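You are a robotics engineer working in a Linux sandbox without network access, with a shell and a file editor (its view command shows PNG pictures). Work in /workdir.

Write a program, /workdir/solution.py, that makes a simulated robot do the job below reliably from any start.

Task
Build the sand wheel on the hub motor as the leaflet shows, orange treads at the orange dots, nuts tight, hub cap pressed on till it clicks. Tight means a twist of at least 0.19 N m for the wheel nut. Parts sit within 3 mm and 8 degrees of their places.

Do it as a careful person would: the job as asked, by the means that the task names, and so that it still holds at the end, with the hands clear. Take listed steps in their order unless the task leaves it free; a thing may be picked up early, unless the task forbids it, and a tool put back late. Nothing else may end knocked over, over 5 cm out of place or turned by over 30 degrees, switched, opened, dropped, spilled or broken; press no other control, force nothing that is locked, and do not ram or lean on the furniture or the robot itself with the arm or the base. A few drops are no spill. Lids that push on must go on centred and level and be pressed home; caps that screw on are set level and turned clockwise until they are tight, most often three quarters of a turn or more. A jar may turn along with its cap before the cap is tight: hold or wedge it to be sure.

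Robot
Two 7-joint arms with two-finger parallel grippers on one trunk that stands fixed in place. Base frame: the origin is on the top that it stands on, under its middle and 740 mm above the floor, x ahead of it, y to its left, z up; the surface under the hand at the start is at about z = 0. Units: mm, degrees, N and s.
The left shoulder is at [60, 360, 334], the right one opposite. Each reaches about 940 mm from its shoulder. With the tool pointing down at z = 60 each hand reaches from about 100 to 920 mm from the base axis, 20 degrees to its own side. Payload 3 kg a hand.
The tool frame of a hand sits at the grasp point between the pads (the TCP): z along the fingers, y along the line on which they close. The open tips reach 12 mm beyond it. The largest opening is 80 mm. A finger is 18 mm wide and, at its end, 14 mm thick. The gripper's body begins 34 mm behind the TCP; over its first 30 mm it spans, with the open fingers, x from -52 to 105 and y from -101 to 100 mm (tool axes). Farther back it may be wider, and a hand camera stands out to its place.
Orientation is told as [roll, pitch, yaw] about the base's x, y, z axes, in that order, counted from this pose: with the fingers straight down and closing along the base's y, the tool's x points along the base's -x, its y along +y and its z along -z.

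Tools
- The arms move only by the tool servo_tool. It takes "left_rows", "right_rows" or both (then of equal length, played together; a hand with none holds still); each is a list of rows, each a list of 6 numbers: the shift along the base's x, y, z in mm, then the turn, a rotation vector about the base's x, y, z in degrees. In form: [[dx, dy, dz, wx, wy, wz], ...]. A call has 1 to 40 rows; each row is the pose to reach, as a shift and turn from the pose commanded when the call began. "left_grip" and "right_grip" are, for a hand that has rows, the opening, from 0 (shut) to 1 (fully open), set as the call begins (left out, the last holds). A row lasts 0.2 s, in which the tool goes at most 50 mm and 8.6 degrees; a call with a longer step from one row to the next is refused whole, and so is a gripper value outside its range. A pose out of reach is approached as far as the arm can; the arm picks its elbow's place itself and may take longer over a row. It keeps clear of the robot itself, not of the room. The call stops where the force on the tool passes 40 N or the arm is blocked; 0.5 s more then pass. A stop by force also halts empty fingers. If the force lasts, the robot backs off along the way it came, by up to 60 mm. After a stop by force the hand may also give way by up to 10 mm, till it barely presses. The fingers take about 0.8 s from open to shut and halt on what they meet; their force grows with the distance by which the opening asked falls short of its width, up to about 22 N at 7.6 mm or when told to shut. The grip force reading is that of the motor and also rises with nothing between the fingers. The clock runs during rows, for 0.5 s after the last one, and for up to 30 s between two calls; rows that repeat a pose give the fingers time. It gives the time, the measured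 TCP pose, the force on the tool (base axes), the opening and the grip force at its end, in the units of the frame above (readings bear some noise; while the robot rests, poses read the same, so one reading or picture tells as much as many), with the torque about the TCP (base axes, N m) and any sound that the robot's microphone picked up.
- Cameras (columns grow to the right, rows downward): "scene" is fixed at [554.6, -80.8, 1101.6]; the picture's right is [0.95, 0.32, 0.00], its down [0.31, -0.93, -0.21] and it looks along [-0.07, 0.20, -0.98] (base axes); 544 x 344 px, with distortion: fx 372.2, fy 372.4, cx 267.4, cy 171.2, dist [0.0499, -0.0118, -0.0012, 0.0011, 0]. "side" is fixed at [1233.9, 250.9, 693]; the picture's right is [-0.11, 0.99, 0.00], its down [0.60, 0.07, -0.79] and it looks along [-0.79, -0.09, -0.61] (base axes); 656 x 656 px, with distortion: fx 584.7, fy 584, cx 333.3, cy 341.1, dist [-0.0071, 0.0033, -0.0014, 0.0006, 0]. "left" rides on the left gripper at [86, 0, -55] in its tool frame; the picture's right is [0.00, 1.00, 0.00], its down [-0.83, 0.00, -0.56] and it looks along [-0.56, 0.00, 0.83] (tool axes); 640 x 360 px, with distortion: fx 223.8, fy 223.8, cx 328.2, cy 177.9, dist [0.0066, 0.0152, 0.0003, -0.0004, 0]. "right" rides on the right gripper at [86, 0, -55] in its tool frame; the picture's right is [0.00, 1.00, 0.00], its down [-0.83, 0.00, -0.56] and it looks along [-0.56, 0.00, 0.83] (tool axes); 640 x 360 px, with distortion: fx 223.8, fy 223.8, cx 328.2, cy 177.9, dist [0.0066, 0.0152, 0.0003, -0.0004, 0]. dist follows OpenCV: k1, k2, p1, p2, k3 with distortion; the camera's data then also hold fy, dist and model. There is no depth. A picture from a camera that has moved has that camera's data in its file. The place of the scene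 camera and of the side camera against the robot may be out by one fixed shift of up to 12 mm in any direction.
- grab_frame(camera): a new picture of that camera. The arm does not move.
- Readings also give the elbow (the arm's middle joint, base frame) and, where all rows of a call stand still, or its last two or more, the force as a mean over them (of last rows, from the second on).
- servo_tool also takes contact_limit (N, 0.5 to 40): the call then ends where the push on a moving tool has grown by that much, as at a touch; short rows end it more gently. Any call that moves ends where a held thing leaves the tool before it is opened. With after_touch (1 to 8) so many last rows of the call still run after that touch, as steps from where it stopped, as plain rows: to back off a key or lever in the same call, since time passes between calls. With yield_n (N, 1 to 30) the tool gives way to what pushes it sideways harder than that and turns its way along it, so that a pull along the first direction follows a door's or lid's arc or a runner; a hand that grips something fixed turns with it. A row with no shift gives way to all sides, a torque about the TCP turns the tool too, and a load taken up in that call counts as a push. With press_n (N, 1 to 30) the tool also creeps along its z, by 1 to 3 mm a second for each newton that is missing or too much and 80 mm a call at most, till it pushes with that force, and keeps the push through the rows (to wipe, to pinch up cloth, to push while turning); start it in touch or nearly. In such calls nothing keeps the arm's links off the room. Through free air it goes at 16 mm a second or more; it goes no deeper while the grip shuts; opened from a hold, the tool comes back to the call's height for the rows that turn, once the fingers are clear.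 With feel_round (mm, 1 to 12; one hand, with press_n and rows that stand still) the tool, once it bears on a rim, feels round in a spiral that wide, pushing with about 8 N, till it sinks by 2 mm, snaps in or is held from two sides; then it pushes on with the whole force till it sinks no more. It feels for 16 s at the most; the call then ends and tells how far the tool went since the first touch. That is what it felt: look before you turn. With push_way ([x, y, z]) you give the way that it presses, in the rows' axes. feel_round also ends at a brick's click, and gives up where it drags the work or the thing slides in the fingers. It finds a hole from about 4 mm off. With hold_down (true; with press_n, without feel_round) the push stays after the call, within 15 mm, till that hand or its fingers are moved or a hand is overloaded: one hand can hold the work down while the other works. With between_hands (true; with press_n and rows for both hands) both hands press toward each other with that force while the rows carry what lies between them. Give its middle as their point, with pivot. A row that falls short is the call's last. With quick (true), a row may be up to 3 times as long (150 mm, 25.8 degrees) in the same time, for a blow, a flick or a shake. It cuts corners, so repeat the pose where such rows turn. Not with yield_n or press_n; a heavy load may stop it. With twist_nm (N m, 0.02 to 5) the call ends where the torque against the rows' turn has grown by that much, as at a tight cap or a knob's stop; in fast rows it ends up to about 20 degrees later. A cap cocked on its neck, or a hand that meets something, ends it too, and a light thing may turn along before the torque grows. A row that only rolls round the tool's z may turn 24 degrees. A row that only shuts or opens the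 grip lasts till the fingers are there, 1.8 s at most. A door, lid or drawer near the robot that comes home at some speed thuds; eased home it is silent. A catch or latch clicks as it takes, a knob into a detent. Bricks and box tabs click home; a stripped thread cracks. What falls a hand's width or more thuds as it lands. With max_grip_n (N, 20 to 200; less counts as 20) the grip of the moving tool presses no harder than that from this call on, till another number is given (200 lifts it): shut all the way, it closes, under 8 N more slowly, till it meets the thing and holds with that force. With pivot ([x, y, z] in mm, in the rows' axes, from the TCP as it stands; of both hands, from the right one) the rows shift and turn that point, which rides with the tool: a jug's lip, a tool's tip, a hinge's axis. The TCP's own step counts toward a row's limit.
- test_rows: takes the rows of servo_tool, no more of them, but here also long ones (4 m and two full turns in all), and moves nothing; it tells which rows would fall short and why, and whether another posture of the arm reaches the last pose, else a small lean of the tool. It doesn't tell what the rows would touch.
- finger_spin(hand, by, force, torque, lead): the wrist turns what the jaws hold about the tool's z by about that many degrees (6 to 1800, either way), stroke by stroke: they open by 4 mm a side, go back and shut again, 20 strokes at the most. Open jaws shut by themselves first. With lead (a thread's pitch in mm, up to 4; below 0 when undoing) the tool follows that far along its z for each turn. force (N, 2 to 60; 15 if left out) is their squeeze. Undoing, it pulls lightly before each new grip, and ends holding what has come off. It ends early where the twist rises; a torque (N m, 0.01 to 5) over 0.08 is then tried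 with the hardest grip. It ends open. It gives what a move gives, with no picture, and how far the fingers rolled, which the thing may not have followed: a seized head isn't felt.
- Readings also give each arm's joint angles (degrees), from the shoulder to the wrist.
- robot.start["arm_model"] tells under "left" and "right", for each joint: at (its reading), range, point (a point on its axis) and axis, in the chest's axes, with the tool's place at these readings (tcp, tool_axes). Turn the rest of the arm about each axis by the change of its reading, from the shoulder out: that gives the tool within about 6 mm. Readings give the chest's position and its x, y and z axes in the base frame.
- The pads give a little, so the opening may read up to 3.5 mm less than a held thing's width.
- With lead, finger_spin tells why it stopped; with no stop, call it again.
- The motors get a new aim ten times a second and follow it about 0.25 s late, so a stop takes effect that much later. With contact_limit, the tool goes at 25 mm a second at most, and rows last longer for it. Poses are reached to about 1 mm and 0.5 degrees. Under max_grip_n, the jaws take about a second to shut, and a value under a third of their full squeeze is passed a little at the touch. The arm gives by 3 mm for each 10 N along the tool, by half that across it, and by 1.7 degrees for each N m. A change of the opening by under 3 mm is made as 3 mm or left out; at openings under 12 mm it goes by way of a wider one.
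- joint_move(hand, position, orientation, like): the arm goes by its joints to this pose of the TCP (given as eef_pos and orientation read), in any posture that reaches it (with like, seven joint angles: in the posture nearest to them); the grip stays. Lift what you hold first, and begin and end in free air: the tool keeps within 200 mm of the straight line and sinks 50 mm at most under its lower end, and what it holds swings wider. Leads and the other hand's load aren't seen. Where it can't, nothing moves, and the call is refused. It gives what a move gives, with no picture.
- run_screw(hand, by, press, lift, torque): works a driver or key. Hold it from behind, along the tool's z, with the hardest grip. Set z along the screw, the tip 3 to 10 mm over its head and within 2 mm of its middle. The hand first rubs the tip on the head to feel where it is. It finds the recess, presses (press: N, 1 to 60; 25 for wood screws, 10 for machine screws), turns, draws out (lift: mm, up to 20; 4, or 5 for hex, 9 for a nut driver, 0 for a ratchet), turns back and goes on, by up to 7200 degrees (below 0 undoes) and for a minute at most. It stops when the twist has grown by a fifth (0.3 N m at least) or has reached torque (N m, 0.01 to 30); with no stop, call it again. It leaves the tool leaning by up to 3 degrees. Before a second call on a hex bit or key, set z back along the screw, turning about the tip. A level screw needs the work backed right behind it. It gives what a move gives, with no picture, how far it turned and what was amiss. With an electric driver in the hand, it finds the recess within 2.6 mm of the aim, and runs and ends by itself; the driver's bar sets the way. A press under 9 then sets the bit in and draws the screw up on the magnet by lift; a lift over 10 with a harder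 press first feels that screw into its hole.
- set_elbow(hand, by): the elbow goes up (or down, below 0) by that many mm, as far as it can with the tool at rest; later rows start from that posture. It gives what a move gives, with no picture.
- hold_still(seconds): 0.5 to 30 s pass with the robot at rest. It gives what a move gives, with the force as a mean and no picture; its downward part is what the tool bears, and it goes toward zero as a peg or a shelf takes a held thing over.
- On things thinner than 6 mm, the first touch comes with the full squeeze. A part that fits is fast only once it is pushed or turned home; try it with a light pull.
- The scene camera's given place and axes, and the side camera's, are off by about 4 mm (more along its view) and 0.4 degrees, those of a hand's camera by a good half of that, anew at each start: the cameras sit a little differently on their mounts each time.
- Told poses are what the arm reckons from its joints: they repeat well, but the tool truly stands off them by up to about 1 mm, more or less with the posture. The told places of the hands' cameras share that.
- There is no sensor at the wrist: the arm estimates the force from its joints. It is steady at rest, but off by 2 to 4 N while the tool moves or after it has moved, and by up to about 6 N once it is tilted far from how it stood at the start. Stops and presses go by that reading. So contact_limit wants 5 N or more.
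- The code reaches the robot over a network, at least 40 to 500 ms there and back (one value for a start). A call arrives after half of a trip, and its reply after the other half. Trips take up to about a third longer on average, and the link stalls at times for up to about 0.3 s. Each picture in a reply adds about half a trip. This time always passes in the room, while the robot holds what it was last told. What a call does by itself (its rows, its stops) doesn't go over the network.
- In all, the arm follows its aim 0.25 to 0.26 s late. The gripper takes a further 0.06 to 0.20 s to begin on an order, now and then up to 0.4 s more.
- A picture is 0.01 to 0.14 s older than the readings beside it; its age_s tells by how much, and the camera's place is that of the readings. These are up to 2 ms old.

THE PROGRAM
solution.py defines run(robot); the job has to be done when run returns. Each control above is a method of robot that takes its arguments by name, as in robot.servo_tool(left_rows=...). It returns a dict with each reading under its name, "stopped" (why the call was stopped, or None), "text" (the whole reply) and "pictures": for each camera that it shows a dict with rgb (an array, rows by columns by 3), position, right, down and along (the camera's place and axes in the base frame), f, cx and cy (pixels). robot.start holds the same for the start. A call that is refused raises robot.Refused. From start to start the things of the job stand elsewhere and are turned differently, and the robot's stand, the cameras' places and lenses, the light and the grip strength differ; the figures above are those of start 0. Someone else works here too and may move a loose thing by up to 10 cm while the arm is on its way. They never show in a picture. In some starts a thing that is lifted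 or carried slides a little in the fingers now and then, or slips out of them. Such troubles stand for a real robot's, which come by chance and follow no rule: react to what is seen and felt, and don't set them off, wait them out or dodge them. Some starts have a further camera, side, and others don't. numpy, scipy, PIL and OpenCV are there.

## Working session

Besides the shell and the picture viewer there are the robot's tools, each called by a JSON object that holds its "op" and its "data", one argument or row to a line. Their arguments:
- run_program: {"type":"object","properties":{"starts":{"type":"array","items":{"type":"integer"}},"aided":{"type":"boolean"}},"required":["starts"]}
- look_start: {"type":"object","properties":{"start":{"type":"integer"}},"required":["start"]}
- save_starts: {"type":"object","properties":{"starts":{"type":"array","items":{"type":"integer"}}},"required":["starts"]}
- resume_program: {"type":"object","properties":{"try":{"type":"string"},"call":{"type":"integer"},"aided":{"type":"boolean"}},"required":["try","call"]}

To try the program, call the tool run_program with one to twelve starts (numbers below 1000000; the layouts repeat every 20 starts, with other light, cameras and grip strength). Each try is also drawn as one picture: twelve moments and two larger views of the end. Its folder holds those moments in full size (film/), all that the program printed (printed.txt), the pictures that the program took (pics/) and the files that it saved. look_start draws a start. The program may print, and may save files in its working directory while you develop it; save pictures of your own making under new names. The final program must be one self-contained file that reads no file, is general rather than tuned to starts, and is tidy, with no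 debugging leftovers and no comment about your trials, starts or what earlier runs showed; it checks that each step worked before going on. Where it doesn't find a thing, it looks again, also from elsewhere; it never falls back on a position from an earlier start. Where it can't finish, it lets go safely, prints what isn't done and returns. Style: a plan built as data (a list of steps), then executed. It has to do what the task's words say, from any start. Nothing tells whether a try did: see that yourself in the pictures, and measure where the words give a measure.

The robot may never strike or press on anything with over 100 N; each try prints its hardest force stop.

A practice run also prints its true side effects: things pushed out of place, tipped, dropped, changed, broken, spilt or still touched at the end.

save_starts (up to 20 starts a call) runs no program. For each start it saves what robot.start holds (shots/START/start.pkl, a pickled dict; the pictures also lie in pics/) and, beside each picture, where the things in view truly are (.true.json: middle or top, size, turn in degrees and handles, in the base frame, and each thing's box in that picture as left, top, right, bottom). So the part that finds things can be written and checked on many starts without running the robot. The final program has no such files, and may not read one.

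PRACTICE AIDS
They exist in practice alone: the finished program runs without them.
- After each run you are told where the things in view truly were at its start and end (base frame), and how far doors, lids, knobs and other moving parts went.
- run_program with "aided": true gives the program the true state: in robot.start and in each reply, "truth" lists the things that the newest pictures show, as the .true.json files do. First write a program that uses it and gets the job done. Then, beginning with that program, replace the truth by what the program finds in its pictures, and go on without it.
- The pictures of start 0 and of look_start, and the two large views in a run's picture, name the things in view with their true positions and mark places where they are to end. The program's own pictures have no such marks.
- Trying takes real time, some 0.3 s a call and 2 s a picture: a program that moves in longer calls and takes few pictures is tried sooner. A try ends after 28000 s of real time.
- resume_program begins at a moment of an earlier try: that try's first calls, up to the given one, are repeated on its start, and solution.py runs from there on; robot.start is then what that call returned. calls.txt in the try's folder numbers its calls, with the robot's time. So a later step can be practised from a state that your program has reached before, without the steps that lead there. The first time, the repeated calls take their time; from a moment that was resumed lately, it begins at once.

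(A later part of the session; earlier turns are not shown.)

```bash
cd /workdir; cat src/h_job.py
```

```text
# ---------------------------------------------------------------- doing the job

HOMES = {"left": over((500, 540, 320), 0), "right": over((490, -470, 380), 10)}

# Where the hands look over the bench from: x and y from the motor's axis, yaw and pitch.
SURVEY = {"right": [(300, -60, 20, 0), (210, 80, 70, 0), (90, 100, 90, 10), (-50, 110, 90, 10),
                    (-180, 100, 110, 10), (-290, 60, 110, 0), (-250, -40, 60, 10)],
          "left": [(-150, 170, -150, 20), (-30, 160, -90, 15), (110, 160, -90, 15), (230, 170, -90, 15),
                   (340, 170, -90, 10), (300, 200, 0, -10)]}
OUTSKIRTS = [(-220, 320), (30, 320), (280, 320), (-330, 100), (0, 0), (400, 80), (380, -180), (-300, -120)]

TIGHT = 0.19    # N m
NUT_GAP = 38    # the opening with which the jaws go round a nut on the wheel


class Job:
    def __init__(self, robot):
        self.hands = [Hand(robot, side, HOMES[side]) for side in ("left", "right")]
        self.bench = Bench()
        self.planner = Planner(self.bench, self.hands)
        self.done = set()
        self.lost = []          # where parts were last known that have gone missing
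        self.shaken = False     # whether the board may have been pushed

    # ------------------------------------------------------------ moving

    def travel(self, hand, goal, gap=None, then=()):
        """Go through free air, if there is a way; the other hand makes room unless they work together."""
        other = self.planner.other(hand)
        if goal is not hand.home and not other.load:
            self.park(other)
        rows = self.planner.way(hand, goal, gap, then)
        if rows is None and (goal is hand.home or hand.strayed() and not other.load):
            hand.straighten()
            rows = self.planner.way(hand, goal, gap, then)
        if rows is None:
            self.planner.failed.append((hand, then[-1] if len(then) else goal))
            return False
        stop = hand.cruise(rows, gap)
        self.check_load(hand)
        if not stop and 2.5 < apart(hand.pose, goal)[0] < 30:
            stop = hand.move(goal)
        if stop or apart(hand.pose, goal)[0] > 8:
            self.planner.failed.append((hand, then[-1] if len(then) else goal))
            raise Trouble(f"the {hand.side} hand did not get to {goal[:3, 3].round()}: {stop}")
        return True

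    def park(self, hand):
        if apart(hand.pose, hand.home)[0] > 20:
            if not self.travel(hand, hand.home):
                raise Trouble(f"the {hand.side} hand has no way back to its side")
            if hand.strayed():
                hand.straighten()

    def check_load(self, hand):
        if hand.load and hand.reply["stopped"]:
            hand.play([hand.aim] * 3)
        if hand.load and hand.gap < 4:
            part, hand.load = hand.load, None
            self.lose(part)
            raise Trouble(f"the {part.kind.name} slipped out of the {hand.side} hand at {part.place.round()}")

    # ------------------------------------------------------------ looking

    def look(self, hand):
        view = hand.look()
        if self.bench.board is not None:
            view.tints = tints(view, moved(self.bench.board, BOARD.solids), BOARD_TOP)
        return view

    def look_round(self, place, count, hands=None, back=130.0, pitches=(0,)):
        """Views of a place from up to so many sides."""
        views, hands = [], hands or sorted(self.hands, key=lambda hand: np.linalg.norm(hand.pose[:3, 3] - place))
        sides = list(zip(np.arange(count) * 360 / count - 150, itertools.cycle(pitches)))
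        for hand in hands:
            for yaw, pitch in list(sides):
                tools = np.array([over(place, yaw + a, pitch + b, back) for b in (0, 20) for a in (0, 30, -30)])
                able = np.isfinite(self.planner.costs(hand, tools, 80, self.bench.things(), (), 9.0))
                if any(self.travel(hand, tool, 80) for tool in tools[able][:2]):
                    views.append(self.look(hand))
                    sides.remove((yaw, pitch))
        return views

    def lose(self, part):
        self.bench.parts.remove(part)
        self.done.discard(part.step)
        self.lost.append(part.place.copy())

    def find_motor(self):
        hand = self.hands[1]
        for x, y, yaw in ((470, -30, 90), (470, 20, 0), (330, 0, 60), (620, 0, 60)):
            if self.travel(hand, over((x, y, 300), yaw, 20), 80):
                pose, score = find_level(MOTOR, 55, FLANGE_HEIGHT, self.look(hand), range(0, 360, 15))[0]
                if score > PLAIN:
                    self.bench.parts = [Part(HUB, upright(pose), "fixed")]
                    return
        raise Trouble("the hub motor is not to be seen")

    def calibrate(self):
        """Learn how each hand's camera sits, from the motor seen from all sides."""
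        motor, poses = self.bench.of(HUB)[0], []
        near = [heading(motor.pose[:3, 0]) + a for a in (-4, 0, 4)]
        for hand in self.hands:
            hand.mount.error, hand.mount.offset = np.eye(4), np.zeros(3)
            views = self.look_round(motor.place, 4, [hand], 155, (-10, 22))
            seen = [(view, *find_level(MOTOR, 55, FLANGE_HEIGHT, view, near)[0]) for view in views]
            seen = [(view, pose) for view, pose, score in seen if score > SURE and apart(pose, motor.pose)[0] < 30]
            if len(seen) < 3:
                raise Trouble(f"the {hand.side} camera showed the motor in only {len(seen)} views")
            slopes = np.vstack([np.c_[np.eye(3), -view.told[:3, :3]] for view, _ in seen] + [np.r_[UP, 0, 0, 0]])
            places = np.concatenate([pose[:3, 3] for _, pose in seen] + [[FLANGE_HEIGHT]])
            place, error = np.split(np.linalg.lstsq(slopes, places, rcond=None)[0], 2)
            hand.mount.error = shift(*error)
            pose, score = fit(MOTOR, frame(place, UP, seen[0][1][:3, 1]), [view for view, _ in seen],
                              give=level(3, 2, 0.5, 0.15), mount=hand.mount)
            if score < PLAIN:
                raise Trouble(f"the {hand.side} camera's views of the motor do not agree")
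            poses.append(upright(pose))
        motor.pose = stepped(poses[0], between(*poses) / 2)
        for hand, pose in zip(self.hands, poses):
            hand.mount.offset = motor.place - pose[:3, 3]
        self.bench.board = motor.pose @ shift(z=-FLANGE_HEIGHT) @ turn(z=-90)

    def survey(self, aside=0.0):
        """Look over the whole bench for the parts."""
        views = []
        for hand in self.hands[::-1]:
            for x, y, yaw, pitch in SURVEY[hand.side]:
                tools = [self.bench.board @ over((x + aside, y, z), yaw + aside, pitch) for z in (180, 230)]
                if any(self.travel(hand, tool, 80) for tool in tools):
                    views.append(self.look(hand))
        self.bench.take_stock(views, np.array([0, -140, 1.5]), np.array([930, 340, 75]))

    def search(self, place):
        """Look for missing parts round a place."""
        low = np.array([place[0] - 150, place[1] - 150, 1.5])
        on_wheel = np.linalg.norm((place - self.bench.of(HUB)[0].place)[:2]) < 200
        views = self.look_round(np.r_[place[:2], 60 if on_wheel else 20], 6, back=170, pitches=(-18, 0))
        if len(views) > 2:
            self.bench.take_stock(views, low, low + [300, 300, 180 if on_wheel else 80])

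    def hunt(self, kind):
        """Look for a part that has gone missing: over the bench anew, then on the table all round it."""
        self.survey(aside=25.0 * (-1) ** len(self.planner.failed))
        for x, y in OUTSKIRTS:
            if not self.bench.loose(kind):
                self.search(apply(self.bench.board, [x, y, 0]))

    def sight(self, hand, part, guesses, view=None):
        """Fit a part in the hand's camera, beginning at the guesses. Tells the pose and its score."""
        other = self.planner.other(hand)
        screens = np.concatenate([self.bench.screens(part), moved(other.pose, gripper(round(other.gap)).solids)])
        doubt, colour = PLAIN if part.kind.shape is TREAD else 1.0, 0.35
        if part in (hand.load, other.load):
            doubt, colour = SURE + 0.08, 0.0
        view = view or self.look(hand)
        pose, score = identify(part.kind, guesses, [view], screens, doubt, colour)
        if part.kind in DARK_PARTS:     # they look a little larger, and so nearer, than they are
            pose = shift(*(0.008 * (pose[:3, 3] - view.eye))) @ pose
        return part.kind.shape.nearest(pose, part.pose), score

    def sight_load(self, hand):
        """See how the part really sits in the fingers. Gives the view."""
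        part, view = hand.load, self.look(hand)
        pose, score = self.sight(hand, part, [part.pose], view)
        if score < PLAIN:
            slips = [hand.pose @ shift(x, 0, z) @ turn(y=a) @ inv(hand.grasp)
                     for x in (-6, 0, 6) for z in (-6, 0, 6, 12) for a in (-40, -20, 0, 20, 40)]
            slipped, rival = self.sight(hand, part, slips, view)
            if rival > score + 0.05:
                pose, score = slipped, rival
        slid, ray = pose[:3, 3] - part.place, unit(part.place - view.eye)
        if np.linalg.norm(np.cross(slid, ray)) < 2.5:     # one picture tells the distance only roughly
            pose = shift(*(-0.5 * (slid @ ray) * ray)) @ pose
        if score > SURE:
            part.pose, hand.grasp = pose, inv(pose) @ hand.pose
        return view

    # ------------------------------------------------------------ taking and giving

    def grip(self, take):
        """From the stand-off, close in on a part and shut the jaws on it."""
        hand, start = take.hand, take.hand.aim
        hand.move(take.tool @ shift(z=8 - STAND_OFF))
        hand.feel_toward(take.tool, 5, 10)
        short = apart(hand.pose, take.tool)[0]
        if short < 3.5:
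            hand.set_gap(0)
            if abs(hand.gap - take.width) < 4.5:
                return
        felt = f"shut to {hand.gap} mm" if short < 3.5 else f"stopped {short:.0f} mm short"
        hand.set_gap(take.gap)
        hand.move(start)
        self.planner.failed.append((hand, take.tool))
        raise Trouble(f"the {hand.side} hand {felt} at the {take.part.kind.name}")

    def release(self, hand):
        hand.load = None
        hand.set_gap(hand.gap + LET_GO)
        hand.move(hand.aim @ shift(z=-STAND_OFF), 20)

    def pick(self, parts, seats=None):
        """Lift one of the parts. Gives the hand that holds it."""
        refused, put_off = [], []
        for take in itertools.chain(self.planner.picks(parts, seats), put_off):
            hand, part = take.hand, take.part
            if take in refused or len(refused) > 80:
                continue
            if refused and take not in put_off and self.planner.shunned(hand, take.tool):
                put_off.append(take)
                continue
            onward = [take.tool @ shift(z=2), *take.lift(take.tool), take.tool]
            if not self.travel(hand, take.tool @ shift(z=-STAND_OFF), take.gap, onward):
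                refused.append(take)
                continue
            pose, score = self.sight(hand, part, [part.pose])
            if score < SURE or part.kind.shape.differs(pose, part.pose) > 7:
                self.planner.failed.append((hand, take.tool))
                if score > PLAIN:
                    part.pose = pose
                else:
                    self.lose(part)
                raise Trouble(f"the {part.kind.name} at {part.place.round()} is not as it was seen before")
            part.pose = upright(pose, 1.5 if part.kind in RIMS else 7.0 if part.kind.shape.round_part else 4.0)
            self.grip(take)
            hand.load, hand.grasp, self.planner.leeway = part, inv(part.pose) @ hand.pose, LEEWAY
            for pose, pace in zip(take.lift(hand.aim), (5, 15)):
                hand.move(pose, pace)
            self.check_load(hand)
            self.sight_load(hand)
            return hand
        return None

    def hand_over(self, giver, seats):
        """Pass the held part to the other hand, in a grasp that can seat it."""
        part, taker = giver.load, self.planner.other(giver)
        ends, tried = self.planner.seating_costs(taker, part, seats), 0
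        for _, index in self.planner.partners(part, giver.grasp, giver.gap, ends)[:8]:
            take = Take(taker, part, index, part.kind.grasps.widths[index] + 14, 0.0)
            for place in self.planner.meeting_places(giver, part, giver.grasp, giver.gap, index)[:3]:
                tried += 1
                if tried > 8 or not self.travel(giver, place @ giver.grasp):
                    continue
                self.sight_load(giver)
                if not self.travel(taker, take.tool @ shift(z=-STAND_OFF), take.gap, [take.tool]):
                    continue
                pose, score = self.sight(taker, part, [part.pose])
                if score > SURE:
                    giver.grasp, part.pose = inv(pose) @ giver.pose, pose
                if clearance(gripper(round(take.gap)), take.tool, [(gripper(round(giver.gap)), giver.pose)])[0] < 0.5:
                    raise Trouble(f"the {part.kind.name} has slid too far to be handed over")
                self.grip(take)
                taker.load, taker.grasp = part, inv(part.pose) @ taker.pose
                self.release(giver)
                self.park(giver)
                self.check_load(taker)
                self.sight_load(taker)
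                return taker
        raise Trouble(f"the {part.kind.name} can't be passed on as it is held; it has to be set down and taken anew")

    def set_down(self, hand):
        """Set the held part down on a free spot."""
        part = hand.load
        for place in self.planner.resting_places(hand):
            if self.travel(hand, shift(z=30) @ place @ hand.grasp, then=[place @ hand.grasp]):
                self.sight_load(hand)
                hand.move(shift(z=12) @ place @ hand.grasp, 10)
                hand.feel_toward(shift(z=-4) @ place @ hand.grasp, 2, 6, 9)
                self.check_load(hand)
                self.release(hand)
                part.pose, score = self.sight(hand, part, [place])
                if score < SURE:
                    self.lose(part)
                return
        raise Trouble(f"there is no free spot in reach for the {part.kind.name}")

    def move_aside(self, parts):
        hand = self.pick(parts)
        if hand is None:
            raise Trouble(f"no hand can take the {parts[0].kind.name} at {parts[0].place.round()}")
        self.set_down(hand)

    def free(self, parts):
        """For parts that no hand can take: move a neighbour aside, or else look anew and let the fingers go closer."""
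        def helps(*without):
            return any(self.planner.takes(part, self.bench.things(part, *without)) for part in parts)

        near = [other for other in self.bench.loose(*SMALL_PARTS) if other not in parts
                and min(np.linalg.norm(other.place - part.place) for part in parts) < 140]
        hand = self.pick([other for other in near if helps(other)] or (near if helps(*near) else []))
        if hand:
            self.set_down(hand)
        else:
            self.planner.leeway = -1.5
            self.lose(parts[0])

    def make_room(self):
        """Move aside each part that the wheel would cover or shut in as it grows."""
        wheel = (WHOLE_WHEEL, self.bench.board)
        for part in self.bench.loose(*SMALL_PARTS):
            if np.linalg.norm((part.place - self.bench.board[:3, 3])[:2]) < 190:
                takes = self.planner.takes(part, self.bench.things(*self.bench.loose()) + [wheel])
                lifted = [shift(z=rise) @ part.pose for rise in (0, 30, 60)]
                if len(takes) < 6 or clearance(part.kind.shape, lifted, [wheel]).min() < 0:
                    self.move_aside([part])

    # ------------------------------------------------------------ building

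    def seat_of(self, step):
        return self.bench.of(step.base)[0].pose @ step.seat

    def mount(self, step):
        """Fetch a part of the step's kind and seat it."""
        kind = step.kind
        if not self.bench.loose(kind):
            self.hunt(kind)
        parts = self.bench.loose(kind)
        if not parts:
            raise Trouble(f"no loose {kind.name} is to be seen")
        seats = np.array([self.seat_of(step) @ turn(z=a) for a in range(0, 360, kind.symmetry)])
        way_in = [shift(z=rise) @ seats[0] for rise in (0, 30, 60)]
        for part in self.bench.loose():
            if clearance(kind.shape, way_in, [(part.kind.shape, part.pose)]).min() < 0:
                if part.kind is kind:
                    parts = [part]
                else:
                    self.move_aside([part])
        hand = self.pick(parts, seats)
        if hand is None:
            self.free(parts)
            raise Trouble(f"no hand could take the {kind.name} at {parts[0].place.round()}")
        if not np.isfinite(self.planner.seat_costs(hand, hand.load, hand.grasp, hand.gap, seats)).any():
            hand = self.hand_over(hand, seats)
        self.seat(hand, step, seats)

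    def aim_at_seat(self, hand, step, seat):
        """Look at the held part and at what it goes on, in one picture. Gives the seat as seen."""
        view, base = self.sight_load(hand), self.bench.of(step.base)[0]
        pose, score = fit(base.kind.shape, base.pose, [view], (2, 1.5, 1, 1), level(1, 0.3, 0.7, 0.2), self.bench.screens(base))
        if not np.isfinite(self.planner.seat_costs(hand, hand.load, hand.grasp, hand.gap, seat[None])[0]):
            raise Trouble(f"the {step.kind.name} has slid too far in the fingers to be seated")
        return pose @ inv(base.pose) @ seat if score > SURE else seat

    def seat(self, hand, step, seats):
        """Lower the held part into its place, let go, and see that it sits there."""
        part, kind = hand.load, step.kind
        above, near = shift(z=kind.entry + 30), shift(z=kind.entry + 9)
        if kind.shape is TREAD:
            above, near = shift(6, 0, 2 * TREAD_HALF + 18), shift(3) @ near
        costs = self.planner.seat_costs(hand, part, hand.grasp, hand.gap, seats)
        planned = next((seat for seat in seats[np.argsort(costs)[:min(3, np.isfinite(costs).sum())]]
                        if self.travel(hand, seat @ above @ hand.grasp, then=[seat @ hand.grasp])), None)
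        if planned is None:
            raise Trouble(f"the {hand.side} hand finds no way to seat the {kind.name}")
        seat = self.aim_at_seat(hand, step, planned)
        hand.move(seat @ above @ hand.grasp)
        for attempt in range(4):
            hand.move(seat @ near @ hand.grasp, 5, contact_limit=8)
            self.check_load(hand)
            seat = self.aim_at_seat(hand, step, planned)
            hand.move(seat @ shift(z=kind.entry + 3) @ hand.grasp, 4, contact_limit=8)
            hand.move(seat @ shift(z=kind.deepest) @ hand.grasp, 2 + kind.entry / 40, contact_limit=8)
            if attempt % 2 and (inv(seat) @ part.pose)[2, 3] > kind.home:
                hand.play([hand.aim] * 2, press_n=10, feel_round=3, push_way=[0, 0, -1])
                self.shaken = True
            self.check_load(hand)
            height = (inv(seat) @ part.pose)[2, 3]
            if height < kind.home:
                break
            print(f"the {kind.name} stopped {height:.0f} mm over its seat")
            hand.move(shift(z=max(0, kind.entry + 6 - height)) @ hand.aim, 5)
        else:
            hand.move(seat @ above @ hand.grasp, 10)
            raise Trouble(f"the {kind.name} does not go in")
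        self.release(hand)
        part.pose, part.step = seat @ shift(z=kind.rest), step
        self.confirm(hand, part)

    def sits(self, part):
        """Whether a part, as last seen, is where its step puts it."""
        off = inv(self.seat_of(part.step)) @ part.pose
        turned = 0 if part.kind.shape.round_part else wrap(heading(off[:3, 0]), part.kind.symmetry)
        return (np.hypot(*off[:2, 3]) < 5 and -3 < off[2, 3] < part.kind.rest + 3.5
                and abs(turned) < 7 and angle(off[:3, 2], UP) < (2.5 if part.kind in RIMS else 7))

    def confirm(self, hand, part):
        """See that a part is in its seat; if one view leaves doubt, look from all sides."""
        expected = part.pose
        part.pose, score = self.sight(hand, part, [expected])
        if score < SURE or not self.sits(part):
            part.pose = expected
            self.verify([part], self.look_round(expected[:3, 3], 3, back=110))

    def verify(self, parts, views):
        """Check seated parts against the views; those that are not in place are loose or lost again."""
        self.bench.follow_board(views, parts)
        wrong = []
        for part in parts:
            part.pose, score = identify(part.kind, [part.pose], views, self.bench.screens(part), SURE, 0.5)
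            if score < SURE:
                self.lose(part)
                wrong.append(part)
            elif not self.sits(part):
                self.done.discard(part.step)
                part.step = None
                wrong.append(part)
        if wrong:
            raise Trouble("not in place: " + ", ".join(f"{part.kind.name} at {part.place.round()}" for part in wrong))

    def check_treads(self):
        rim = self.bench.of(WHITE_RIM)[0]
        views = self.look_round(rim.place + 30 * UP, 4, back=130)
        self.verify(self.bench.of(ORANGE_TREAD, BLACK_TREAD), views)

    def above(self, place, gap, height):
        """Bring a hand, fingers down, to this height over a place on the wheel."""
        tools = np.array([over(place + height * UP, yaw) for yaw in range(0, 360, 30)])
        options = [(cost + np.linalg.norm(hand.pose[:3, 3] - place) / 200 + abs(joint + 45) / 60, i, hand.side)
                   for hand in self.hands for i, (cost, joint) in enumerate(zip(
                       self.planner.costs(hand, tools, gap, self.bench.things()), hand.arm.solve(tools)[0][:, 6]))]
        for cost, i, side in sorted(options)[:8]:
            hand = self.hands[side == "right"]
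            if np.isfinite(cost) and self.travel(hand, tools[i], gap):
                return hand
        raise Trouble(f"no hand gets over {place.round()}")

    def seated_by(self, step):
        return next(part for part in self.bench.parts if part.step is step)

    def reach_nut(self, step):
        """See how high a nut stands on its stud, and put the open jaws round it. Gives the hand and the height."""
        nut, seat = self.seated_by(step), self.seat_of(step)[:3, 3]
        hand = self.above(seat, NUT_GAP, 50)
        self.confirm(hand, nut)
        hand = self.above(seat, NUT_GAP, 50)
        height = np.clip(nut.place[2] - seat[2] - 0.5, 0.5, 7)
        if hand.move(shift(z=height + 15.5 - 50) @ hand.aim, 5, contact_limit=10):
            raise Trouble("the fingers have met something on their way round the nut")
        return hand, height

    def screw_down(self, step):
        """Spin a nut down its stud until it meets the rim."""
        nearly = 0
        for _ in range(6):
            hand, height = self.reach_nut(step)
            stop = hand.call("finger_spin", hand=hand.side, by=780, force=25, torque=0.3, lead=1.0)
            hand.move(shift(z=30) @ hand.aim, 10)
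            nearly += height < 3
            if nearly == 2 or (stop and height < 4):
                return
        raise Trouble("the nut does not go down its stud")

    def tighten(self, step):
        """Turn a nut on with the hardest grip until the fingers slip, and test that it bears the twist asked for.

        Where they slip early, long and slow strokes work the nut on a little further."""
        hand, _ = self.reach_nut(step)
        start = hand.aim

        def stroke(degrees, swing, **options):
            hand.set_gap(0)
            stop = hand.play(line(start, start @ turn(z=degrees), swing=swing), **options)
            held = hand.twist
            hand.set_gap(NUT_GAP)
            twist = held - hand.twist
            hand.move(start)
            return twist, bool(stop)

        twists = [stroke(24, 4)[0] for _ in range(7)]
        if np.mean(twists[2:]) < TIGHT + 0.03:
            for _ in range(4):
                stroke(72, 1)
        borne = sum(stroke(24, 2, twist_nm=TIGHT)[1] for _ in range(3))
        stroke(24, 4)
        hand.move(shift(z=30) @ start, 10)
        if borne < 2:
            raise Trouble(f"the nut does not yet bear {TIGHT} N m")

    def press_home(self, step):
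        """Press the cap down with the shut fingers until it clicks."""
        cap, seat = self.seated_by(step), self.seat_of(step)[:3, 3]
        hand = self.above(seat, 0, 45)
        top, touching = hand.aim, shift(z=-22) @ hand.aim
        for force in (18, 30, 30):
            hand.move(touching, 2, contact_limit=6)
            hand.play([hand.aim] * 8, press_n=force)
            hand.move(top, 10)
            hand.move(top)
            if force > 18 and any("snap" in either.heard or "click" in either.heard for either in self.hands):
                hand.move(shift(z=20) @ top, gap=60)
                self.confirm(hand, cap)
                return
        raise Trouble("the cap has not clicked")

    def clear_hands(self):
        for hand in self.hands:
            self.park(hand)

    # ------------------------------------------------------------ mending

    def tidy_up(self):
        """After trouble: set down what a hand still holds, and look for what has gone missing."""
        for hand in self.hands:
            self.check_load(hand)
            if hand.load:
                self.park(self.planner.other(hand))
                self.set_down(hand)
        if self.shaken:
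            self.bench.follow_board(self.look_round(self.bench.of(HUB)[0].place + 40 * UP, 4, back=130))
            self.shaken = False
        while self.lost:
            place = self.lost.pop()
            if self.bench.missing():
                self.search(place)

    def let_go(self):
        """Lower what a hand still holds until it rests, open the jaws and clear the hands."""
        for hand in self.hands:
            if hand.load:
                hand.move(shift(z=-hand.pose[2, 3]) @ hand.aim, 5, contact_limit=8)
                self.release(hand)
        self.clear_hands()
```

```bash
cd /workdir; cat src/a_geom.py src/b_shapes.py
```

```text
"""Builds the sand wheel on the hub motor.

The hand cameras find each part by fitting its edges. A planner picks grasps and ways that touch
nothing else; a part that lies the wrong way up is passed from one hand to the other. PLAN, near
the end, lists the steps.
"""

import functools
import itertools
from dataclasses import dataclass

import cv2
import numpy as np
from scipy import ndimage
from scipy.linalg import block_diag
from scipy.spatial import ConvexHull, cKDTree
from scipy.spatial.transform import Rotation

# ---------------------------------------------------------------- poses
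# A pose is a 4 x 4 matrix. Lengths are in mm, angles in degrees.

UP = np.array([0.0, 0.0, 1.0])
FINGERS_DOWN = np.diag([-1.0, 1.0, -1.0, 1.0])


def unit(v):
    v = np.asarray(v, float)
    return v / (np.linalg.norm(v, axis=-1, keepdims=True) + 1e-12)


def shift(x=0.0, y=0.0, z=0.0):
    pose = np.eye(4)
    pose[:3, 3] = x, y, z
    return pose


def turn(x=0.0, y=0.0, z=0.0):
    """The pose that turns by this rotation vector."""
    pose = np.eye(4)
    pose[:3, :3] = Rotation.from_rotvec([x, y, z], degrees=True).as_matrix()
    return pose


def frame(origin, z, y):
    """The pose at origin with this z axis, and its y axis as near to y as can be."""
    z = unit(z)
    x = unit(np.cross(y, z))
    pose = shift(*origin)
    pose[:3, :3] = np.column_stack([x, np.cross(z, x), z])
    return pose


def inv(pose):
    out = np.eye(4)
    out[:3, :3] = pose[:3, :3].T
    out[:3, 3] = -pose[:3, :3].T @ pose[:3, 3]
    return out


def apply(pose, points):
    return np.asarray(points, float) @ pose[:3, :3].T + pose[:3, 3]


def between(a, b):
    """Shift and rotation vector from pose a to pose b, in the base's axes."""
    spin = Rotation.from_matrix(b[:3, :3] @ a[:3, :3].T).as_rotvec(degrees=True)
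    return np.r_[b[:3, 3] - a[:3, 3], spin]


def stepped(pose, step):
    """The pose after a shift and turn in the base's axes; undoes between()."""
    out = turn(*step[3:]) @ pose
    out[:3, 3] = pose[:3, 3] + step[:3]
    return out


def apart(a, b):
    """Distance and angle between two poses."""
    step = between(a, b)
    return np.linalg.norm(step[:3]), np.linalg.norm(step[3:])


def angle(a, b):
    return np.degrees(np.arccos(np.clip(unit(a) @ unit(b), -1, 1)))


def lean(poses):
    """How far the fingers point from straight down."""
    return np.degrees(np.arccos(np.clip(-poses[..., 2, 2], -1, 1)))


def over(place, yaw, pitch=0.0, back=0.0):
    """The tool pointing at a place from so far back; its camera looks toward yaw."""
    return shift(*place) @ turn(z=yaw) @ turn(y=pitch) @ FINGERS_DOWN @ shift(z=-back)


def heading(v):
    return np.degrees(np.arctan2(v[1], v[0]))


def wrap(degrees, period=360.0):
    return (degrees + period / 2) % period - period / 2


def polar(radius, degrees, z=0.0):
    a = np.radians(degrees)
    return np.stack(np.broadcast_arrays(radius * np.cos(a), radius * np.sin(a), z), -1).astype(float)


# ---------------------------------------------------------------- shapes

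def solid(corners):
    """A convex solid as 14 planes (outward normal and offset)."""
    planes = np.unique(ConvexHull(corners).equations.round(4), axis=0)
    return planes[np.arange(14) % len(planes)]


def box(x0, x1, y0, y1, z0, z1):
    return np.array(list(itertools.product((x0, x1), (y0, y1), (z0, z1))), float)


def drum(radius, z0, z1, x=0.0, y=0.0):
    return np.vstack([polar(radius, np.arange(0, 360, 30), z) for z in (z0, z1)]) + [x, y, 0]


def moved(pose, solids):
    return solids @ inv(pose)


def outside(solids, points):
    """How far each point lies outside the nearest of the solids."""
    if not len(solids):
        return np.full(np.shape(points)[:-1], np.inf)
    reach = points @ solids[..., :3].reshape(-1, 3).T + solids[..., 3].ravel()
    return reach.reshape(*reach.shape[:-1], *solids.shape[:2]).max(-1).min(-1)


def hidden(solids, points, eye, pared=0.4):
    """Which points the solids, pared down a little, hide from the eye."""
    if not len(solids) or not len(points):
        return np.zeros(len(points), bool)
    normals = solids[..., :3].reshape(-1, 3).T
    height = points @ normals + solids[..., 3].ravel() + pared
    rise = (eye - points) @ normals
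    crossing = -height / np.where(np.abs(rise) < 1e-9, 1e-9, rise)
    form = (len(points), *solids.shape[:2])
    enter = np.where(rise < 0, crossing, 0.0).reshape(form).max(2)
    leave = np.where(rise >= 0, crossing, 1.0).reshape(form).min(2)
    return (leave > np.maximum(enter, 0)).any(1)


def edges_of(rings, pitch=2.5):
    """Points on the edges of a skin over stacked rings: place, direction, both faces' normals."""
    rings = np.asarray(rings, float)
    ahead = np.roll(rings, -1, 1)
    sides = unit(np.cross(ahead[1:] - rings[:-1], rings[1:] - ahead[:-1]))
    caps = [unit(np.cross(r, np.roll(r, -1, 0)).sum(0)) + 0 * r for r in (rings[0], rings[-1])]
    faces = np.concatenate([-caps[0][None], sides, caps[1][None]])
    rows = []
    for starts, ends, one, other in ((rings, ahead, faces[:-1], faces[1:]),
                                     (rings[:-1], rings[1:], sides, np.roll(sides, 1, 1))):
        for a, b, n, m in zip(*(x.reshape(-1, 3) for x in (starts, ends, one, other))):
            count = max(1, round(np.linalg.norm(b - a) / pitch))
            rows += [[a + (b - a) * (i + 0.5) / count, unit(b - a), n, m] for i in range(count)]
    return np.array(rows)


def lathe(profile, x=0.0, y=0.0, sides=36):
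    """Edges of a turned body; the profile (radius, z) runs up its outside, then inward."""
    around = np.arange(sides) * 360 / sides
    return edges_of([polar(r, around, z) + [x, y, 0] for r, z in profile])


def outline(corners, pitch=2.5):
    """Edges of a mark or a hole in a level face."""
    corners = np.asarray(corners, float)
    rows = []
    for a, b in zip(corners, np.roll(corners, -1, 0)):
        count = max(1, round(np.linalg.norm(b - a) / pitch))
        rows += [[a + (b - a) * (i + 0.5) / count, unit(b - a), UP, 0 * UP] for i in range(count)]
    return np.array(rows)


def circle(radius, centre):
    sides = int(np.clip(radius * 2.5, 14, 120))
    radius /= np.cos(np.pi / sides)
    return outline(polar(radius, np.arange(sides) * 360 / sides) + centre, 99)


def spaced(points, pitch):
    """One of the points from each cube of this size."""
    return points[np.unique(np.round(points / pitch), axis=0, return_index=True)[1]]


def wires(block, pitch):
    """Points along the edges of a convex block."""
    pairs = {pair for face in ConvexHull(block).simplices for pair in itertools.combinations(sorted(face), 2)}
    return np.vstack([np.linspace(block[i], block[j], int(np.linalg.norm(block[i] - block[j]) / pitch) + 2)
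                      for i, j in pairs])


class Body:
    """A thing as convex blocks, with dots on its edges: enough to tell how near two things come."""

    def __init__(self, blocks, dots):
        self.blocks, self.solids, self.dots = blocks, np.array([solid(block) for block in blocks]), dots
        self.low, self.high = np.vstack(blocks).min(0), np.vstack(blocks).max(0)
        self.middle, self.reach = (self.low + self.high) / 2, np.linalg.norm(self.high - self.low) / 2

    def gaps(self, poses, dots, enough):
        """How near these dots come, in each of their poses in this body's frame."""
        places = dots @ poses[:, :3, :3].transpose(0, 2, 1) + poses[:, None, :3, 3]
        near = ((places > self.low - enough) & (places < self.high + enough)).all(2)
        gaps = np.full(near.shape, enough)
        gaps[near] = outside(self.solids, places[near])
        return gaps.min(1)


def blocks_body(*blocks, pitch=12.0):
    return Body(blocks, spaced(np.vstack([wires(block, pitch) for block in blocks]), pitch))


def clearance(body, poses, things, enough=10.0):
    """For each of a body's poses, how near it comes to the things (each a body and its pose)."""
    poses = np.reshape(poses, (-1, 4, 4))
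    gaps = np.full(len(poses), enough)
    for other, place in things:
        there = inv(place) @ poses
        back = np.linalg.inv(there)
        near = (outside(body.solids, back[:, :3, :3] @ other.middle + back[:, :3, 3]) < other.reach + enough)
        near &= outside(other.solids, there[:, :3, :3] @ body.middle + there[:, :3, 3]) < body.reach + enough
        near = np.flatnonzero(near)
        for k in (near[i:i + 24] for i in range(0, len(near), 24)):
            gaps[k] = np.min([gaps[k], other.gaps(there[k], body.dots, enough),
                              body.gaps(back[k], other.dots, enough)], 0)
    return gaps


class Shape(Body):
    """A part as its edges, which the cameras see, and as convex blocks, which fill it.

    rests are its own directions that may point up as it lies about, each with a cost for setting it
    down so; twins are the turns after which it looks much the same."""

    def __init__(self, edges, blocks, rests=((UP, 0),), twins=(), round_part=False, skin=None):
        self.points, self.tangents, self.one, self.other = np.concatenate(edges).transpose(1, 0, 2)
        self.sharp = np.sum(self.one * self.other, 1) < 0.85
        super().__init__(blocks, spaced(self.points, 5))
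        self.rests, self.twins, self.round_part = rests, twins, round_part
        self.radius = np.linalg.norm(np.vstack(blocks), axis=1).max()
        self.corners = spaced(self.points[self.sharp], self.radius / 4)
        self.pitch = self.radius / 14
        span = np.arange(-14, 14.5) * self.pitch
        cells = np.stack(np.meshgrid(span, span, span), -1).reshape(-1, 3)
        depth = outside(self.solids, cells)
        self.filling = cells[depth < 0]
        self.skin = spaced(cells[(depth < -0.8) & (depth > -2.4)], 4) if skin is None else skin

    def resting(self, up):
        """Its pose on the floor z = 0, with this direction of its own pointing up."""
        pose = inv(frame(np.zeros(3), up, [0.3, 0.5, 0.81]))
        return shift(z=-(self.points @ unit(up)).min()) @ pose

    def density(self, spread):
        """How full the space round its middle is, under a bell of this width."""
        bell = np.exp(-0.5 * np.sum((self.filling / spread) ** 2, 1))
        return bell.sum() * (self.pitch / spread / np.sqrt(2 * np.pi)) ** 3

    def differs(self, one, other):
        """By how many mm two poses differ, at the shape's ends."""
        ends = self.radius * (np.array([UP, -UP]) if self.round_part else np.vstack([np.eye(3), -np.eye(3)]))
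        return np.linalg.norm(apply(one, ends) - apply(other, ends), axis=1).max()

    def nearest(self, pose, other):
        """The pose, for a round part turned about its axis to agree with the other one."""
        return frame(pose[:3, 3], pose[:3, 2], other[:3, 1] + 1e-3 * other[:3, 0]) if self.round_part else pose

    def seen(self, eye):
        """Which edge points show to an eye in the part's frame."""
        sight = unit(eye - self.points)
        one, other = np.sum(self.one * sight, 1), np.sum(self.other * sight, 1)
        shown = np.where(self.sharp, np.maximum(one, other) > 0.03, one * other < 0)
        shown[shown] = ~hidden(self.solids, self.points[shown], eye)
        return shown


# The kit's parts, each with z up as it sits in the wheel. A rim's origin is on its top face and
# its x axis runs through a stud hole; a tread's x axis points out of the wheel.

SLOT_RADIUS, STUD_RADIUS = 71.0, 44.0
TREAD_HALF, TAB_LENGTH = 24.8, 7.7
STUD_LENGTH = 74.5
STUDS = (0, 120, 240)


def tread_shape():
    arc = np.linspace(-19, 19, 7)
    ring = np.vstack([polar(80, arc), polar(64, arc[::-1])]) - [SLOT_RADIUS, 0, 0]
    body = [ring + [0, 0, z] for z in (-TREAD_HALF, TREAD_HALF)]
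    tab = [np.array([[-3, -13, z], [3, -13, z], [3, 13, z], [-3, 13, z]])
           for z in (-TREAD_HALF - TAB_LENGTH, -TREAD_HALF)]
    vee = np.array([[15.2, 0], [-9.3, 23.8], [-15.3, 23.8], [9.5, 0], [-15.3, -23.8], [-9.3, -23.8]])
    foot = np.c_[np.sqrt(80 ** 2 - vee[:, 0] ** 2) - SLOT_RADIUS, vee]
    crest = np.c_[17.8 - 0.006 * vee[:, 0] ** 2, vee]
    blocks = [np.vstack([b[[i, i + 2, 11 - i, 13 - i]] for b in body]) for i in (0, 2, 4)]
    blocks += [np.vstack([crest[k], np.c_[[5] * 4, vee[k]]]) for k in ([0, 1, 2, 3], [3, 4, 5, 0])]
    rests = [(UP, 0), (polar(1, 0), 2), (-UP, 5), (polar(1, 180), 4), (polar(1, 71), 9), (polar(1, -71), 9)]
    twins = [shift(x) @ turn(y=over) @ turn(x=a) for over, x in ((0, 0), (180, 0), (180, 5), (180, 10))
             for a in range(0, 360, 90)]
    return Shape([edges_of(body), edges_of(tab), edges_of([foot, crest])], blocks + [np.vstack(tab)],
                 rests, twins[1:])


def rim_shape(plate, boss, bore, height, slots):
    edges = [lathe([(82, -plate), (82, 0)], sides=120),
             lathe([(boss, 0), (boss, height), (bore, height), (bore, height - 0.01)])]
    for a in STUDS:
        edges += [circle(3.4, polar(STUD_RADIUS, a)), circle(12, polar(43, a + 60))]
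        edges += [circle(4, polar(57.7, a))] if slots else []
    slot = np.array([[-3.4, -13.4, 0], [3.4, -13.4, 0], [3.4, 13.4, 0], [-3.4, 13.4, 0]])
    edges += [outline(apply(turn(z=40 * i), slot + [SLOT_RADIUS, 0, 0])) for i in range(slots)]
    return Shape(edges, [drum(boss, 0, height), drum(82, -plate, -0.5)], twins=[turn(z=a) for a in range(8, 120, 8)],
                 skin=polar(63, np.arange(0, 360, 4), -1.5))


def motor_shape():
    """Its origin is on the flange that the slotted rim comes to lie on."""
    studs = polar(STUD_RADIUS, np.array(STUDS))[:, :2]
    side = outline([[64.4, -52, -35.2], [64.4, 52, -35.2]])[:42]
    edges = [circle(54.5, np.zeros(3)), circle(10.6, 6.7 * UP)]
    edges += [side @ turn(z=a)[:3, :3] for a in range(0, 360, 90)]
    edges += [lathe([(2.9, 0), (2.9, STUD_LENGTH - 3), (1.5, STUD_LENGTH)], *xy, sides=16) for xy in studs]
    return Shape(edges, [drum(55, -44, -0.5), box(-65, 65, -65, 65, -46, -35.7)]
                 + [drum(3, 0, STUD_LENGTH, *xy) for xy in studs])


def turned_shape(profile, blocks):
    twins = [turn(x=180)] + [turn(z=a) @ turn(x=90) for a in range(0, 360, 60)]
    rests = [(UP, 0), (-UP, 4), (polar(1, 0), 12)]
    return Shape([lathe(profile, sides=30)], [drum(*block) for block in blocks], rests, twins, True)


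TREAD, MOTOR = tread_shape(), motor_shape()
SLOTTED_RIM, OUTER_RIM = rim_shape(8, 19.75, 12.5, 20, 9), rim_shape(10, 16, 11.5, 13, 0)
NUT = turned_shape([(3.2, -11.49), (3.2, -11.5), (7.4, -11.5), (7.4, -0.6), (12.6, -0.6),
                    (12.6, 11.2), (3.2, 11.2), (3.2, 11.19)], [(7.4, -11.5, -0.6), (12.6, -0.6, 11.2)])
CAP = turned_shape([(10.4, -11.9), (10.4, -5.9), (16.35, -5.9), (16.35, 6.7), (14, 10.3), (7, 11.6)],
                   [(10.4, -11.9, -5.9), (16.35, -5.9, 6.7), (14, 6.7, 10.3)])


# The hand, in the tool's frame. All but the fingers is drawn a little larger than it is.

def finger_blocks(gap):
    finger = np.vstack([box(-9, 9, 0, 14, 11, 12), box(-10.5, 10.5, 0, 26, -34, -24)])
    return [(finger + [0, gap / 2, 0]) * [1, side, 1] for side in (1, -1)]


FINGER_DOTS = spaced(wires(finger_blocks(0)[0], 3), 4)
HOUSING = [np.vstack([box(-22, 22, -103, 103, -33, -32), box(-33, 33, -103, 103, -100, -54)]),
           box(-54, -22, -19, 19, -86, -48), box(20, 107, -18, 18, -82, -40),
           drum(60, -265, -100), drum(87, -135, -105)]
HOUSING_DOTS = np.vstack([spaced(wires(block, 6), pitch) for block, pitch in zip(HOUSING, (18, 18, 14, 60, 45))])


@functools.lru_cache(maxsize=None)
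def gripper(gap):
    """The hand's body at this opening, in whole mm; its first two solids are the fingers."""
    fingers = [(FINGER_DOTS + [0, gap / 2, 0]) * [1, side, 1] for side in (1, -1)]
    return Body(finger_blocks(gap) + HOUSING, np.vstack(fingers + [HOUSING_DOTS]))
```

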